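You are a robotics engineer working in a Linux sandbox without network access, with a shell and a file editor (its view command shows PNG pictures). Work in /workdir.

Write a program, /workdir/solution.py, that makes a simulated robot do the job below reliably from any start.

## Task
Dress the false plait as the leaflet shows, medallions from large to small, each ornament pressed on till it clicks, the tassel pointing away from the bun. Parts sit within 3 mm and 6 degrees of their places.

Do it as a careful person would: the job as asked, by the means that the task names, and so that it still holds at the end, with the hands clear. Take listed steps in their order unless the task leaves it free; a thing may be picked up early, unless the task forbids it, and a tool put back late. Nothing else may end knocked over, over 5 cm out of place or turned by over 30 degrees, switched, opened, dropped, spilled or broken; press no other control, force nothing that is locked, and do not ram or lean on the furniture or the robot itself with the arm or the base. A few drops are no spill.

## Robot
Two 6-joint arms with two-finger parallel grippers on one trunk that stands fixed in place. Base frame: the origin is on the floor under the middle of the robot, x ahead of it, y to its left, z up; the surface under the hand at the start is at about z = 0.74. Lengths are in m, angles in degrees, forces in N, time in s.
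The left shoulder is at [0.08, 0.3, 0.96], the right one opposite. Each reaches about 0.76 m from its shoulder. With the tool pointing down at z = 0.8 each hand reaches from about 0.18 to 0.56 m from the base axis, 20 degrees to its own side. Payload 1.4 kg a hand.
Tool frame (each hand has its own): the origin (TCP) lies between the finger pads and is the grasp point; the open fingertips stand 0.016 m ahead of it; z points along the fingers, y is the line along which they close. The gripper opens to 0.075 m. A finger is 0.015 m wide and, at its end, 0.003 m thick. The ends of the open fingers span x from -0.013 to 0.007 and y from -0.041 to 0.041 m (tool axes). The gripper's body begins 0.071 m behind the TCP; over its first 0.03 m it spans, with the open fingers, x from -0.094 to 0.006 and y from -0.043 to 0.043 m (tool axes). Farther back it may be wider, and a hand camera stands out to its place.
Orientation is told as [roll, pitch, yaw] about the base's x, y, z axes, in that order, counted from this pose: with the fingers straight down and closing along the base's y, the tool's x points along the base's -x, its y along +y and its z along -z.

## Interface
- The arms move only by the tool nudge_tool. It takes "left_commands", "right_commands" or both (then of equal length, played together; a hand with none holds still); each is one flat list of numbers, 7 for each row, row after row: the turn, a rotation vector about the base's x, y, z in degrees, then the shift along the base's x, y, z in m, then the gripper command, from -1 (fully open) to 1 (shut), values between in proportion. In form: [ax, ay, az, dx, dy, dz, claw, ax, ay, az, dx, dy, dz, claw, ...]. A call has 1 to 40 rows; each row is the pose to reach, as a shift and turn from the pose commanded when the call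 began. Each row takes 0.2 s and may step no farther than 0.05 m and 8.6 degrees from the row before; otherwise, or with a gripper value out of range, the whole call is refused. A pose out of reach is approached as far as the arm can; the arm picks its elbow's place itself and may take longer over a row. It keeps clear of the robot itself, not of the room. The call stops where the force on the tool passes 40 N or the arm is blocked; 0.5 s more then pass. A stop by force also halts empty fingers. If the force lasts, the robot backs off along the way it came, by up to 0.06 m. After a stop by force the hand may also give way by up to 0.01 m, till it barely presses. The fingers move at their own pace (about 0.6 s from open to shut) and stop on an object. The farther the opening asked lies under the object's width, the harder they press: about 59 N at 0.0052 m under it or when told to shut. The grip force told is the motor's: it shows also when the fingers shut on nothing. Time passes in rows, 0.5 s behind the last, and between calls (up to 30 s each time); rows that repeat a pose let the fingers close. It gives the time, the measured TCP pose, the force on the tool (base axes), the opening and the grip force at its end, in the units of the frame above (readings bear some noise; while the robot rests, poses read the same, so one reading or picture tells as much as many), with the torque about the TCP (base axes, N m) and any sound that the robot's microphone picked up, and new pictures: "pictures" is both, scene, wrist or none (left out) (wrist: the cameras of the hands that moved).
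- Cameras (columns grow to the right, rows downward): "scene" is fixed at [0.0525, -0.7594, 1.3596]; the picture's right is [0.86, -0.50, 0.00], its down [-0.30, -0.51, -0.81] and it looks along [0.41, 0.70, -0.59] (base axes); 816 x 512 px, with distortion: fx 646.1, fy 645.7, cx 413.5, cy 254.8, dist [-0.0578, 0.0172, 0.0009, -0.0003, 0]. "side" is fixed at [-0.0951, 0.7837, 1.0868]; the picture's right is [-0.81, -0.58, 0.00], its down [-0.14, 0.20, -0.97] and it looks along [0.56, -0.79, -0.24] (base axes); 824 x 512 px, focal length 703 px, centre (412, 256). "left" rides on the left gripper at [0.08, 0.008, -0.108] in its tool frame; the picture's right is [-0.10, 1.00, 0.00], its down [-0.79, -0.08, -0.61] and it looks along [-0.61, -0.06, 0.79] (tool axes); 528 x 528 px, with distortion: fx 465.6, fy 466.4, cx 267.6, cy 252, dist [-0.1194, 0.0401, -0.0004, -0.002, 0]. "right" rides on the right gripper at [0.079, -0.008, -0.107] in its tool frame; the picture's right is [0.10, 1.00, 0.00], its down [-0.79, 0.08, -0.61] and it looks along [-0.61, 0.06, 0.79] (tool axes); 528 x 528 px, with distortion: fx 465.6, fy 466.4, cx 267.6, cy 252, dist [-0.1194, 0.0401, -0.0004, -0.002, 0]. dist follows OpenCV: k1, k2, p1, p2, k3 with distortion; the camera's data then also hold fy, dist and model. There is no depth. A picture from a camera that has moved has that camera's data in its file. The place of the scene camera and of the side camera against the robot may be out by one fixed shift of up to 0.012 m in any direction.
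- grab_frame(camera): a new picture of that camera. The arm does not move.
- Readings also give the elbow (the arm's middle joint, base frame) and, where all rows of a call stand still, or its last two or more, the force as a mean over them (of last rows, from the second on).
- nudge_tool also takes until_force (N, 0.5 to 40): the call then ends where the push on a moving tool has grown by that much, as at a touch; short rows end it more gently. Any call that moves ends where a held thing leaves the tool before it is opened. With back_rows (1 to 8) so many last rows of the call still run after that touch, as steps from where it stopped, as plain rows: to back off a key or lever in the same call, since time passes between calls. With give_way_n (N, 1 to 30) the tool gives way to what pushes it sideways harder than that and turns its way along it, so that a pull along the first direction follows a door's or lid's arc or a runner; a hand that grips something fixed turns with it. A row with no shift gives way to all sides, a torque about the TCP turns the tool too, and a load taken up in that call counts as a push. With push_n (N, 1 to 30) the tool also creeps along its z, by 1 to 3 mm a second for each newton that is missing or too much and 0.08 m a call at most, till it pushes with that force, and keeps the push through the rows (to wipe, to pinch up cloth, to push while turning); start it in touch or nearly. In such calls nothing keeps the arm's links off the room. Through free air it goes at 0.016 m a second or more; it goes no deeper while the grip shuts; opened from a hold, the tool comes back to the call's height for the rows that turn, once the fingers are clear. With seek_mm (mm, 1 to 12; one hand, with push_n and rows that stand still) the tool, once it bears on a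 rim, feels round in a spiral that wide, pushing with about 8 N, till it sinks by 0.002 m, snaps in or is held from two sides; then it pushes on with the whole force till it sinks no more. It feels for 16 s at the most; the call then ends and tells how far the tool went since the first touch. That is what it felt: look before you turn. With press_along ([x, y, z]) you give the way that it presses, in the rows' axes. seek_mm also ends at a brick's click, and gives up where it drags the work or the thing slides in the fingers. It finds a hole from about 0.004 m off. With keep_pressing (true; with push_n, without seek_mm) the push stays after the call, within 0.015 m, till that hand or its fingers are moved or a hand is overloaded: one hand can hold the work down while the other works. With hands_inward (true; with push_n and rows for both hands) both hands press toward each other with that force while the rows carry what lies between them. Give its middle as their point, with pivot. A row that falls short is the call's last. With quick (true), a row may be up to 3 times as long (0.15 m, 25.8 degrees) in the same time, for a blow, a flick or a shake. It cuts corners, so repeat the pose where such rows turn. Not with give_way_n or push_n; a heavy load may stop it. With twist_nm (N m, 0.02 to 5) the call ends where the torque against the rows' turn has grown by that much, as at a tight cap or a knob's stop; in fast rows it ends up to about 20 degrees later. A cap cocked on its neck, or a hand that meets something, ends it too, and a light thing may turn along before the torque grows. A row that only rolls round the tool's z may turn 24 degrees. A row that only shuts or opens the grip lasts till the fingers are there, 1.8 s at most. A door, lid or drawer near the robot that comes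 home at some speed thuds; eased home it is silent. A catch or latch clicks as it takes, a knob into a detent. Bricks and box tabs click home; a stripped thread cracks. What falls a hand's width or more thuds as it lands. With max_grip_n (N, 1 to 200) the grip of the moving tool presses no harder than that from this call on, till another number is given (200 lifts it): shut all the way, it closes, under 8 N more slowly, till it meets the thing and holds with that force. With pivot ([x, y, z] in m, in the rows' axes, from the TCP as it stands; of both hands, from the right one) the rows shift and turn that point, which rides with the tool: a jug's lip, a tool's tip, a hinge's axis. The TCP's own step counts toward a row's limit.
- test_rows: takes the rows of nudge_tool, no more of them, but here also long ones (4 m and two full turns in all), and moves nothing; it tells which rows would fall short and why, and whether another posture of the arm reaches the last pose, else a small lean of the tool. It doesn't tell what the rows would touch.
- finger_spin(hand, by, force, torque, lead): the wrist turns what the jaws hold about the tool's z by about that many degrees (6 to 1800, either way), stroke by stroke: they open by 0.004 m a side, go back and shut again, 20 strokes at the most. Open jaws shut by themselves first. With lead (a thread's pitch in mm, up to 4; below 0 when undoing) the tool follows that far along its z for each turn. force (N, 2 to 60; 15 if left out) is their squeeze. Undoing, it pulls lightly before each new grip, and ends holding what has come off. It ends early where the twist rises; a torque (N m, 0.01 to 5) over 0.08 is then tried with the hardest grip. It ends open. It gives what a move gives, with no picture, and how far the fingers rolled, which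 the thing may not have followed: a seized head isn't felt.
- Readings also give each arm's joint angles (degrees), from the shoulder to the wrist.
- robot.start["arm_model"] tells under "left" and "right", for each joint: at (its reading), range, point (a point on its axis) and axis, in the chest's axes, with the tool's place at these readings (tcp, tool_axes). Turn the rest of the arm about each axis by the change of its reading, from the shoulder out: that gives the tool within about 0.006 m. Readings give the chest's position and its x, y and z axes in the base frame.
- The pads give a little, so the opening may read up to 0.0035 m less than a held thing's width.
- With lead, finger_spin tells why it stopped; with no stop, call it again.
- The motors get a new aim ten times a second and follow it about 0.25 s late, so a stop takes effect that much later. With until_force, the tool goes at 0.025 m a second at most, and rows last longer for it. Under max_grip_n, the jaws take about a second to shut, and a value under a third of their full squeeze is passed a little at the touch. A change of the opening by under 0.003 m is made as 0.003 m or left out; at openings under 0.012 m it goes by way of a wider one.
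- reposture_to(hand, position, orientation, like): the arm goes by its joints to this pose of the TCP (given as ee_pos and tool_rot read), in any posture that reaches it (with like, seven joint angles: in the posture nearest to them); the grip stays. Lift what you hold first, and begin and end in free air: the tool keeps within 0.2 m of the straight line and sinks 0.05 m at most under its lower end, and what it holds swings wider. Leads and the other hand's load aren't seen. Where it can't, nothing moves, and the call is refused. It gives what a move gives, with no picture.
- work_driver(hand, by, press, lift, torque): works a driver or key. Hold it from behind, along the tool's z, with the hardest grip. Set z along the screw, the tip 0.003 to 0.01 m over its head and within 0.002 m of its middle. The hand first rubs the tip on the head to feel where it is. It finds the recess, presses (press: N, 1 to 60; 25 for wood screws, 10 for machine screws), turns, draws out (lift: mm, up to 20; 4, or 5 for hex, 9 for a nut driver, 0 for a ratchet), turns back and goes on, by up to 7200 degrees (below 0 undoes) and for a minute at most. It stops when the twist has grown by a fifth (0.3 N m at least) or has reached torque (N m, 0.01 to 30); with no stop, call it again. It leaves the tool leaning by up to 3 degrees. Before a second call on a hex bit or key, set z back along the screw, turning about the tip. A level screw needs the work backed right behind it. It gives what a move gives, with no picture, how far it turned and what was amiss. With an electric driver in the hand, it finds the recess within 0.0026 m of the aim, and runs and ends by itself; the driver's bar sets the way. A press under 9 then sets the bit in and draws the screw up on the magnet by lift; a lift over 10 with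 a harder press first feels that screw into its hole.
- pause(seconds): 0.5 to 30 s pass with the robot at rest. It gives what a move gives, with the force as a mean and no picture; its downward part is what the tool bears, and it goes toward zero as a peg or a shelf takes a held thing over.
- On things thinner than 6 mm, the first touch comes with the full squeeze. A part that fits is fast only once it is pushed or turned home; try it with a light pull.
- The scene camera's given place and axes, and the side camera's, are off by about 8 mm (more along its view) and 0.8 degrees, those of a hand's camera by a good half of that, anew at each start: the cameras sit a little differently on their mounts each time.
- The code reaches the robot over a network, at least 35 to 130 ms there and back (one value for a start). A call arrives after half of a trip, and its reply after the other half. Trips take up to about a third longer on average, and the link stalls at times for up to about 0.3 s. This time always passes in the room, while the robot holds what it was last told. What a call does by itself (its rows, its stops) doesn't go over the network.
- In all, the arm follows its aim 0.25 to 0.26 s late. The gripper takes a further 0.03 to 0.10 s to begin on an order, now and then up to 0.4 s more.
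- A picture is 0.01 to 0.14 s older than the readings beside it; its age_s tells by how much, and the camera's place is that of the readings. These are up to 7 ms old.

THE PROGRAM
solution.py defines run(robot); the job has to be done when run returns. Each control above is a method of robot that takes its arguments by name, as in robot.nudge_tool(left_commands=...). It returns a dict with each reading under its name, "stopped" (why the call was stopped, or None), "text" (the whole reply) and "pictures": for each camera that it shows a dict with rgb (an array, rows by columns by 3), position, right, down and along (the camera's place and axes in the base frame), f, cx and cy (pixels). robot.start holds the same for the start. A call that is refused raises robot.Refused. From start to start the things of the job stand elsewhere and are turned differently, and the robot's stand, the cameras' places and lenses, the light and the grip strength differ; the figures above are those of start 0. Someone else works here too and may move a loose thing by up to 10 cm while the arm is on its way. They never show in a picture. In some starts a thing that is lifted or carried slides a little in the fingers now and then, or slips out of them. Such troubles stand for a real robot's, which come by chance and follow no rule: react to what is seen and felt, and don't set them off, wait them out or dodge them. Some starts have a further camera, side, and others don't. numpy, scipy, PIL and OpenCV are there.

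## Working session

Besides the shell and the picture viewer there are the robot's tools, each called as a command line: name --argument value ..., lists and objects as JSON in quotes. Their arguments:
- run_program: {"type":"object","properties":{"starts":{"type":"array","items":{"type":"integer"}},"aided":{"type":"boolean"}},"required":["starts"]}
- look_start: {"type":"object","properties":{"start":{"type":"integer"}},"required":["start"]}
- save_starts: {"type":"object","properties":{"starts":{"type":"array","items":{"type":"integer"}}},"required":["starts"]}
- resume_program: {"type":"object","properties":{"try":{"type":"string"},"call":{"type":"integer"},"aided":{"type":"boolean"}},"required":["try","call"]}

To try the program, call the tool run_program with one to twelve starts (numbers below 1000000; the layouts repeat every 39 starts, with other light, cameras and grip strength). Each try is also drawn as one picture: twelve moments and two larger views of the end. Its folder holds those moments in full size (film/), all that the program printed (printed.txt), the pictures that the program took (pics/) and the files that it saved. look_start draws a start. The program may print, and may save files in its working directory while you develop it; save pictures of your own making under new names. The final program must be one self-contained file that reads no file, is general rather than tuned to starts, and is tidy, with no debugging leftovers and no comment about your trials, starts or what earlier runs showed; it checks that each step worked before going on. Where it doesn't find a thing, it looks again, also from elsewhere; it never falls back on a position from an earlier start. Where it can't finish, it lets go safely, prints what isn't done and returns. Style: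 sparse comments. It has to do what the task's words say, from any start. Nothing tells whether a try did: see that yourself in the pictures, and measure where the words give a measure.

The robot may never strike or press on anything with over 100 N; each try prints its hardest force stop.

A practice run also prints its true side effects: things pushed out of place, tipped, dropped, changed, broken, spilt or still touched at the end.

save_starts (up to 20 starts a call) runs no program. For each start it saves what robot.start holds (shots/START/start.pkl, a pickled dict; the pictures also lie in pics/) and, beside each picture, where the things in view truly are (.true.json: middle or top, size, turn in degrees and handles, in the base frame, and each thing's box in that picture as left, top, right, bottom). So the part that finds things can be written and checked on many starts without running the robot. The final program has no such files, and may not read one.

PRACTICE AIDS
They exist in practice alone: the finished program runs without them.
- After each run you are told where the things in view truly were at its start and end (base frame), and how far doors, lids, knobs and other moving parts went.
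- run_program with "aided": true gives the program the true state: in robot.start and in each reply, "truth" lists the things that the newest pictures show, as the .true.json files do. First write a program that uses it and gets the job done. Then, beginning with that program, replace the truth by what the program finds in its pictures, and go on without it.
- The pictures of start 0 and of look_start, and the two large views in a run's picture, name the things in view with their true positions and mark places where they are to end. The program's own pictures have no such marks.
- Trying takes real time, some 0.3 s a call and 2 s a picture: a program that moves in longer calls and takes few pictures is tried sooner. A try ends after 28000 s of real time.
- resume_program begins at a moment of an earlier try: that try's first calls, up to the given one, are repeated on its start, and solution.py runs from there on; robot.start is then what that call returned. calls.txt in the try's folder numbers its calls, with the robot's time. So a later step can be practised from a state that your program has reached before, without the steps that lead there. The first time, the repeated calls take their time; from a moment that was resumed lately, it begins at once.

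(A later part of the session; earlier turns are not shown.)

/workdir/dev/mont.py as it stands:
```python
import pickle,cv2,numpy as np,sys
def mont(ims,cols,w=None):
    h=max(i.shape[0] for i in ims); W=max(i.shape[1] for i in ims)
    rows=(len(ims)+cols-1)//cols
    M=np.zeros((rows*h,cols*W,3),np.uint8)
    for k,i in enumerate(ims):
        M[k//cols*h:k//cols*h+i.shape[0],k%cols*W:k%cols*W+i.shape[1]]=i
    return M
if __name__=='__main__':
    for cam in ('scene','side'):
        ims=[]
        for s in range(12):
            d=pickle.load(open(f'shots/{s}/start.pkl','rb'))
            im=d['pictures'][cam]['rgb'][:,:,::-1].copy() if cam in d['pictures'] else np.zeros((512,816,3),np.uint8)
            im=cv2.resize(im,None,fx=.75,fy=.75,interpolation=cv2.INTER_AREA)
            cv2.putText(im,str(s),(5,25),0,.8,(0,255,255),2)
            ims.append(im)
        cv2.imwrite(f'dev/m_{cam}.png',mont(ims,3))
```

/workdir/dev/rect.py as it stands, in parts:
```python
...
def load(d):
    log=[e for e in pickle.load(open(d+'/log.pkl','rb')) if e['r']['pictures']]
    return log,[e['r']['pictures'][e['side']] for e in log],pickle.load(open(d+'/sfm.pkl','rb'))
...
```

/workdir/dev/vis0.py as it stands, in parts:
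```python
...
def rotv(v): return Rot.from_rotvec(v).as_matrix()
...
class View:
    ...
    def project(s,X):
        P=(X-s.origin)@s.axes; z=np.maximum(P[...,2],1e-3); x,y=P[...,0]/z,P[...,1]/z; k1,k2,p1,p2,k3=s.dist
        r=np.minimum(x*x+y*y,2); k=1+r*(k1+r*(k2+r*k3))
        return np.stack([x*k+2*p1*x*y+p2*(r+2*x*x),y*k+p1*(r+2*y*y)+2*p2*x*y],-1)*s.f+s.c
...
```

run_program --starts '[0]' --aided true

```text
start 0: the program ran to its end; ended at 29 s after 46 calls; force stops 0; side effects: none; picture: runs/008_start0/film.png
truly, at the start (base frame, m): false plait middle [0.355, 0.006, 0.759], turned -93.0 degrees; large head jewel middle [0.461, -0.395, 0.75], turned -90.0 degrees; sun ornament middle [0.414, 0.293, 0.75], turned -89.0 degrees; moon ornament middle [0.374, -0.31, 0.75], turned -90.0 degrees; large medallion middle [0.499, 0.382, 0.75], turned -89.0 degrees; large medallion middle [0.501, 0.297, 0.75], turned -89.0 degrees; medium medallion middle [0.466, -0.31, 0.75], turned -90.0 degrees; small medallion middle [0.412, 0.383, 0.75], turned -89.0 degrees; small medallion middle [0.455, 0.339, 0.75], turned -89.0 degrees; plait tassel middle [0.381, -0.388, 0.754], turned -90.0 degrees; jewellery tray middle [0.458, 0.339, 0.745], turned -89.0 degrees; jewellery tray middle [0.421, -0.355, 0.745], turned -90.0 degrees; school bottle middle [0.318, -0.63, 0.813], turned -90.0 degrees; plait leaflet middle [0.572, -0.026, 0.873], turned -90.0 degrees; folded uniform t-shirt middle [0.19, 0.655, 0.771], turned -89.0 degrees; folded uniform t-shirt middle [0.193, 0.659, 0.75], turned -91.0 degrees
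truly, at the end (base frame, m): false plait middle [0.355, 0.006, 0.759], turned -93.0 degrees; large head jewel middle [0.461, -0.395, 0.75], turned -90.0 degrees; sun ornament middle [0.414, 0.293, 0.75], turned -89.0 degrees; moon ornament middle [0.374, -0.31, 0.75], turned -90.0 degrees; large medallion middle [0.499, 0.382, 0.75], turned -89.0 degrees; large medallion middle [0.501, 0.297, 0.75], turned -89.0 degrees; medium medallion middle [0.466, -0.31, 0.75], turned -90.0 degrees; small medallion middle [0.412, 0.383, 0.75], turned -89.0 degrees; small medallion middle [0.455, 0.339, 0.75], turned -89.0 degrees; plait tassel middle [0.381, -0.388, 0.754], turned -90.0 degrees; jewellery tray middle [0.421, -0.355, 0.745], turned -90.0 degrees; jewellery tray middle [0.458, 0.339, 0.745], turned -89.0 degrees; plait leaflet middle [0.572, -0.026, 0.873], turned -90.0 degrees; school bottle middle [0.318, -0.63, 0.813], turned -90.0 degrees; folded uniform t-shirt middle [0.19, 0.655, 0.771], turned -89.0 degrees; folded uniform t-shirt middle [0.193, 0.659, 0.75], turned -91.0 degrees
; no clear posture reaches the last pos
(0.26, 0.3, 0.76) 0 15 left hand would fall short: row 1 (row 1: the arm would meet the robot's body; short by 0.022 m and 2.0 degrees; no clear posture reaches the last pos
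(0.3, 0.3, 0.76) 0 15 every row is in reach
(0.34, 0.3, 0.76) 0 15 every row is in reach
(0.22, 0.3, 0.82) 0 15 left hand would fall short: row 1 (row 1: the arm would meet the robot's body; short by 0.036 m and 3.0 degrees; no clear posture reaches the last pos
(0.26, 0.3, 0.82) 0 15 every row is in reach
(0.3, 0.3, 0.82) 0 15 every row is in reach
(0.34, 0.3, 0.82) 0 15 every row is in reach
(0.22, 0.3, 0.76) 0 30 left hand would fall short: row 1 (row 1: the arm would meet the robot's body; short by 0.054 m and 7.0 degrees; no clear posture reaches the last pos
(0.26, 0.3, 0.76) 0 30 left hand would fall short: row 1 (row 1: the arm would meet the robot's body; short by 0.046 m and 7.0 degrees; no clear posture reaches the last pos
(0.3, 0.3, 0.76) 0 30 left hand would fall short: row 1 (row 1: the arm would meet the robot's body; short by 0.023 m and 4.0 degrees; no clear posture reaches the last pos
(0.34, 0.3, 0.76) 0 30 every row is in reach
(0.22, 0.3, 0.82) 0 30 left hand would fall short: row 1 (row 1: the arm would meet the robot's body; short by 0.043 m and 7.0 degrees; no clear posture reaches the last pos
(0.26, 0.3, 0.82) 0 30 every row is in reach
(0.3, 0.3, 0.82) 0 30 every row is in reach
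(0.34, 0.3, 0.82) 0 30 every row is in reach
(0.22, 0, 0.78) 0 20 left hand would fall short: row 1 (row 1: the arm would meet the robot's body; short by 0.023 m and 1.0 degrees; no clear posture reaches the last pos
(0.26, 0, 0.78) 0 20 left hand would fall short: row 1 (row 1: the arm would meet the robot's body; short by 0.022 m and 1.0 degrees; no clear posture reaches the last pos
(0.3, 0, 0.78) 0 20 every row is in reach
(0.22, 0, 0.78) -45 20 left hand would fall short: row 1 (row 1: the arm would meet the robot's body; short by 0.023 m and 3.0 degrees; no clear posture reaches the last pos
(0.26, 0, 0.78) -45 20 every row is in reach
(0.3, 0, 0.78) -45 20 every row is in reach
(0.68, 0.3, 0.76) 0 30 every row is in reach
(0.66, 0.3, 0.76) 0 30 every row is in reach
(0.72, 0.3, 0.76) 0 40 left hand would fall short: row 1 (row 1: the arm is stretched; short by 0.006 m and 1.0 degrees; no clear posture reaches the last pose from here; it
(0.7, 0.3, 0.76) 0 40 every row is in reach
0.075 0.1 21.2
0.05 0.0 22.6
0.025 0.1 24.2
0.0 45.2 25.6
```

```bash
cd /workdir && d=$(ls -d runs/* | tail -1); head -30 $d/printed.txt; python3 -c "
import sys;sys.path.insert(0,'dev')
from mont import *
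log=pickle.load(open('$d/log.pkl','rb'))
ims=[e['r']['pictures'][e['side']]['rgb'][:,:,::-1].copy() for e in log if e['side'] in e['r']['pictures']]
a=mont([(255*(i/255)**.6).astype(np.uint8) for i in ims],4)
ims=[e['r']['pictures'][c]['rgb'][:,:,::-1].copy() for e in log for c in ('scene','side') if c in e['r']['pictures']]
print(len(ims))
cv2.imwrite('dev/a.png',cv2.resize(a,None,fx=.8,fy=.8,interpolation=cv2.INTER_AREA))
"
```

```text
0.075 0.0 5.0
0.05 0.0 6.5
0.025 0.1 7.9
0.0 44.6 9.3
(0.22, 0.3, 0.76) 0 0 every row is in reach
(0.26, 0.3, 0.76) 0 0 every row is in reach
(0.3, 0.3, 0.76) 0 0 every row is in reach
(0.34, 0.3, 0.76) 0 0 every row is in reach
(0.22, 0.3, 0.82) 0 0 left hand would fall short: row 1 (row 1: the arm would meet the robot's body; short by 0.01 m and 0.0 degrees; no clear posture reaches the last pose
(0.26, 0.3, 0.82) 0 0 every row is in reach
(0.3, 0.3, 0.82) 0 0 every row is in reach
(0.34, 0.3, 0.82) 0 0 every row is in reach
(0.22, 0.3, 0.76) 0 15 left hand would fall short: row 1 (row 1: the arm would meet the robot's body; short by 0.028 m and 2.0 degrees; no clear posture reaches the last pos
(0.26, 0.3, 0.76) 0 15 left hand would fall short: row 1 (row 1: the arm would meet the robot's body; short by 0.022 m and 2.0 degrees; no clear posture reaches the last pos
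(0.3, 0.3, 0.76) 0 15 every row is in reach
(0.34, 0.3, 0.76) 0 15 every row is in reach
(0.22, 0.3, 0.82) 0 15 left hand would fall short: row 1 (row 1: the arm would meet the robot's body; short by 0.036 m and 3.0 degrees; no clear posture reaches the last pos
(0.26, 0.3, 0.82) 0 15 every row is in reach
(0.3, 0.3, 0.82) 0 15 every row is in reach
(0.34, 0.3, 0.82) 0 15 every row is in reach
(0.22, 0.3, 0.76) 0 30 left hand would fall short: row 1 (row 1: the arm would meet the robot's body; short by 0.054 m and 7.0 degrees; no clear posture reaches the last pos
(0.26, 0.3, 0.76) 0 30 left hand would fall short: row 1 (row 1: the arm would meet the robot's body; short by 0.046 m and 7.0 degrees; no clear posture reaches the last pos
(0.3, 0.3, 0.76) 0 30 left hand would fall short: row 1 (row 1: the arm would meet the robot's body; short by 0.023 m and 4.0 degrees; no clear posture reaches the last pos
(0.34, 0.3, 0.76) 0 30 every row is in reach
(0.22, 0.3, 0.82) 0 30 left hand would fall short: row 1 (row 1: the arm would meet the robot's body; short by 0.043 m and 7.0 degrees; no clear posture reaches the last pos
(0.26, 0.3, 0.82) 0 30 every row is in reach
(0.3, 0.3, 0.82) 0 30 every row is in reach
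(0.34, 0.3, 0.82) 0 30 every row is in reach
(0.22, 0, 0.78) 0 20 left hand would fall short: row 1 (row 1: the arm would meet the robot's body; short by 0.023 m and 1.0 degrees; no clear posture reaches the last pos
(0.26, 0, 0.78) 0 20 left hand would fall short: row 1 (row 1: the arm would meet the robot's body; short by 0.022 m and 1.0 degrees; no clear posture reaches the last pos
4
```

View /workdir/dev/a.png

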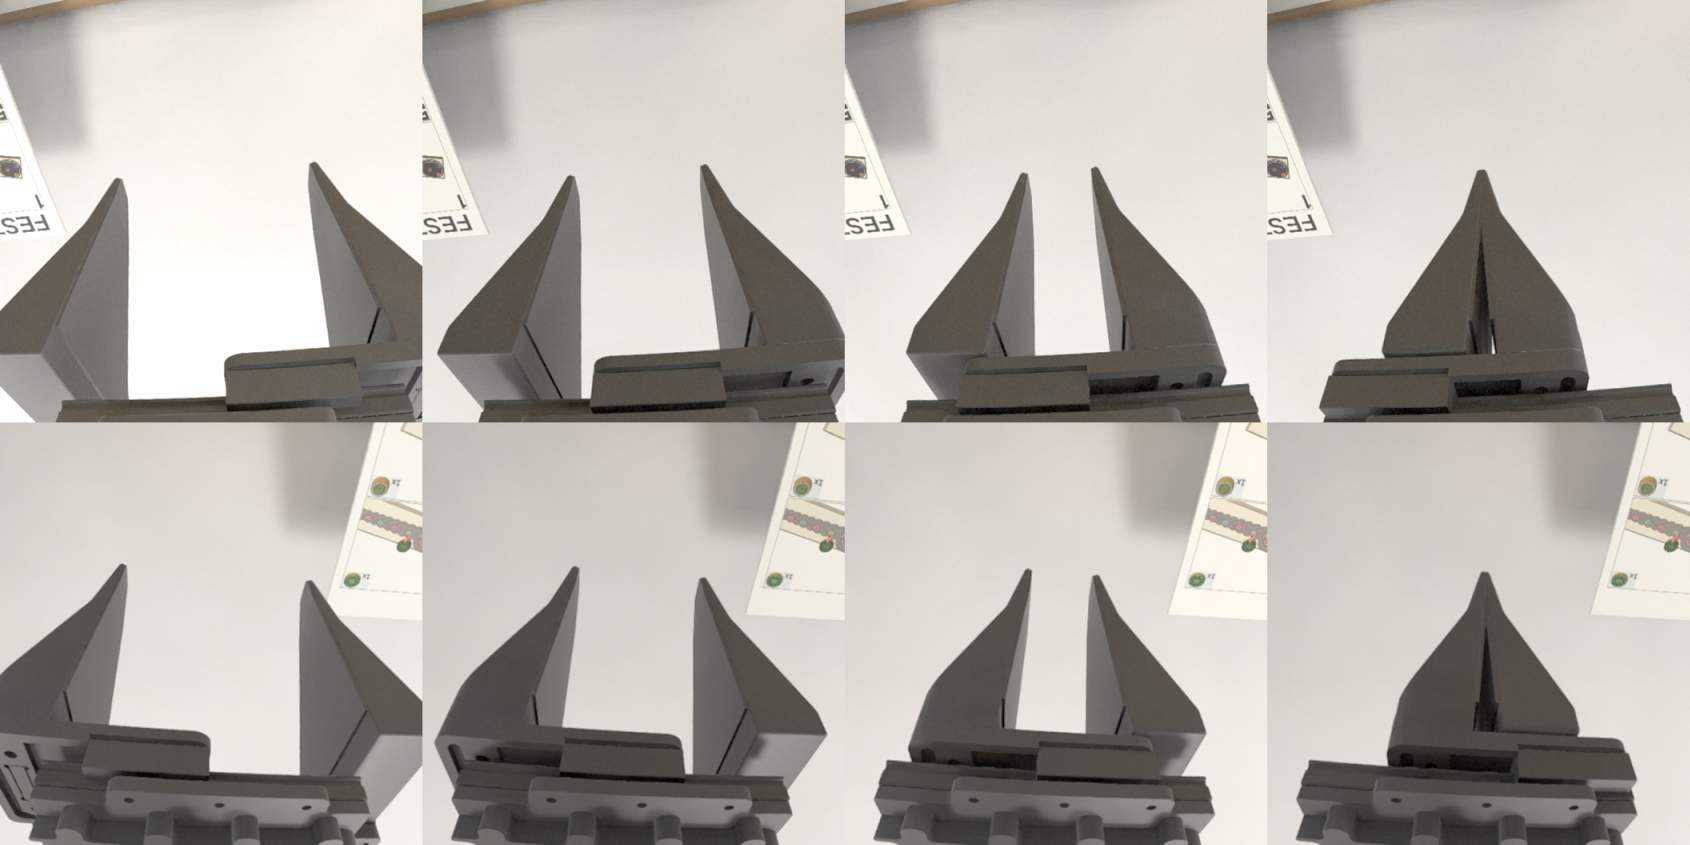

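```bash
cd /workdir
cat > dev/fing.py <<'E'
import sys,pickle,time;sys.path.insert(0,'dev')
from vis0 import *
from mont import mont
np.set_printoptions(precision=2,suppress=True,linewidth=200)
R0=np.diag([-1.,1,-1])
def toolview(r,side):
    v=View(r['pictures'][side]); T=Rot.from_euler('xyz',r[side+'_tool_rot'],degrees=True).as_matrix()@R0
    v.axes=T.T@v.axes; v.origin=T.T@(v.origin-r[side+'_ee_pos']); return v
def tip(V,guess):
    x0,y0=(guess-[40,45]).astype(int); w=cv2.resize(V[y0:y0+100,x0:x0+80],None,fx=5,fy=5,interpolation=cv2.INTER_CUBIC)
    th=(np.percentile(w,4)+np.percentile(w[:250],60))/2
    n,lab,st,_=cv2.connectedComponentsWithStats((w<th).astype(np.uint8)); 
    k=1+st[1:,4].argmax(); ys,xs=np.nonzero(lab==k); t=ys.min(); m=ys<t+25
    return np.array([x0+(xs[m].mean()+.5)/5-.5,y0+t/5-.5]),m.sum()/25,(ys<t+100).sum()/25
log=pickle.load(open('runs/008_start0/log.pkl','rb'))
cams={}
for side in ('left','right'):
    L=[e['r'] for e in log if e['side']==side and side in e['r']['pictures']][:3]
    v=toolview(L[0],side); ob=[]
    for r in L:
        for sg in (-1,1):
            g=r[side+'_finger_gap']; t=tip(r['pictures'][side]['rgb'].max(2).astype(np.float32),v.project(np.array([.002,sg*g/2,.016]))); ob.append((sg,g,t[0]));print(t,end=' ')
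    r=least_squares(lambda x:np.ravel([v.project(rotv(x[4]*v.axes[:,2])@np.array([0,sg*(g/2+x[3]),0])+[0,0,.016]+x[:3])-uv for sg,g,uv in ob]),np.zeros(5)); print('\n',side,r.x*1e3,r.fun); cams[side]=r.x
X=[]
for s in range(40):
    d=pickle.load(open(f'shots/{s}/start.pkl','rb'))
    for side in ('left','right'):
        v=toolview(d,side); T=[tip(v.rgb.max(2),v.project(np.array([.002,sg*.0385,.016]))) for sg in (-1,1)]
        if not all(18<t[1]<45 and 200<t[2]<330 for t in T): continue
        r=least_squares(lambda x:np.ravel([v.project(rotv(x[3]*v.axes[:,2])@np.array([0,sg*.0381,0])+[0,0,.016]+x[:3])-t[0] for sg,t in zip((-1,1),T)]),np.zeros(4)); X.append(r.x*1e3)
X=np.array(X);print(len(X),X.mean(0),np.median(X,0),X.std(0),X.min(0),X.max(0))
pickle.dump(cams,open('dev/cams.pkl','wb'))
E
python3 dev/fing.py
```

```text
(array([147.01, 221.7 ]), np.float64(44.64), np.float64(340.76)) (array([391.9, 201.7]), np.float64(44.04), np.float64(324.64)) (array([184.85, 218.5 ]), np.float64(43.04), np.float64(310.68)) (array([352.27, 204.7 ]), np.float64(40.68), np.float64(283.36)) (array([223.37, 215.3 ]), np.float64(41.96), np.float64(279.56)) (array([312.48, 207.9 ]), np.float64(40.44), np.float64(249.48)) 
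 left [-0.06 -0.21  1.29  1.65 -0.29] [-0.02  0.05 -0.01 -0.02 -0.02 -0.01 -0.03  0.06  0.03 -0.08  0.05  0.01]
(array([152.33, 176.1 ]), np.float64(41.36), np.float64(313.64)) (array([386.54, 196.7 ]), np.float64(42.96), np.float64(336.92)) (array([190.42, 179.3 ]), np.float64(40.64), np.float64(276.04)) (array([350.51, 193.3 ]), np.float64(42.2), np.float64(307.8)) (array([228.55, 182.3 ]), np.float64(37.04), np.float64(237.32)) (array([313.82, 189.9 ]), np.float64(39.68), np.float64(275.56)) 
 right [ 2.24  0.13 11.39  1.67 -0.21] [ 0.04  0.03  0.04  0.01  0.02 -0.09  0.02 -0.02 -0.06  0.09 -0.06 -0.01]/workdir/dev/fing.py:31: RuntimeWarning: Mean of empty slice.
  X=np.array(X);print(len(X),X.mean(0),np.median(X,0),X.std(0),X.min(0),X.max(0))
numpy/_core/_methods.py:144: RuntimeWarning: invalid value encountered in scalar divide
  ret = ret.dtype.type(ret / rcount)
numpy/_core/fromnumeric.py:3860: RuntimeWarning: Mean of empty slice.
  return _methods._mean(a, axis=axis, dtype=dtype,
numpy/_core/_methods.py:222: RuntimeWarning: Degrees of freedom <= 0 for slice
  ret = _var(a, axis=axis, dtype=dtype, out=out, ddof=ddof,
numpy/_core/_methods.py:180: RuntimeWarning: invalid value encountered in divide
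  arrmean = um.true_divide(arrmean, div, out=arrmean,
numpy/_core/_methods.py:214: RuntimeWarning: invalid value encountered in scalar divide
  ret = ret.dtype.type(ret / rcount)
Traceback (most recent call last):
  File "/workdir/dev/fing.py", line 31, in <module>
    X=np.array(X);print(len(X),X.mean(0),np.median(X,0),X.std(0),X.min(0),X.max(0))
                                                                 ~~~~~^^^
ValueError: zero-size array to reduction operation minimum which has no identity
```

```bash
cd /workdir && sed -i 's/18<t\[1\]<45 and 200<t\[2\]<330/33<t[1]<52 and 280<t[2]<370/; s/sg\*.0381/sg*.03916/' dev/fing.py && cat >> dev/fing.py <<'E'
ims=[]
XT=np.median(X[:,0])/1e3
F=[np.array([[XT,.0004,.016],[XT,.003,.016],[-.004,0,.0155],[-.012,0,.007],[.0045,0,.0],[.0045,.0062,-.002],[-.018,.0,-.002],[-.018,.006,-.002]]),
   np.array([[.0045,0,.0],[.0045,.0062,-.002],[-.018,.0,-.002],[.0,.003,-.058],[.0,.025,-.055],[0,.024,-.046],[-.063,.003,-.06],[-.05,.025,-.06]])]
for side in ('left','right'):
    L=[e['r'] for e in log if e['side']==side and side in e['r']['pictures']]
    for r in L[0:3:2]:
        v=toolview(r,side); v.origin-=cams[side][:3]-[XT,0,0]; im=cv2.resize((255*(v.rgb/255)**.6).astype(np.uint8),None,fx=2,fy=2); g=r[side+'_finger_gap']
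        for sg in (-1,1):
            for f in F:
                uv=v.project((f+[0,g/2,0])*[1,sg,1])*2+.5; cv2.polylines(im,[cv2.convexHull(uv.round().astype(np.int32))],True,(0,0,255))
        ims.append(im[320:900,100:950])
cv2.imwrite('dev/a.png',mont(ims,2))
E
python3 dev/fing.py | tail -1
```

```text
28 [ 6.04 -0.97  0.59  5.85] [ 6.63 -1.33 -1.53 -0.39] [ 4.15  3.31  7.68 31.17] [ -7.55  -7.05  -7.02 -11.04] [ 12.96   7.43  34.86 165.56]
```

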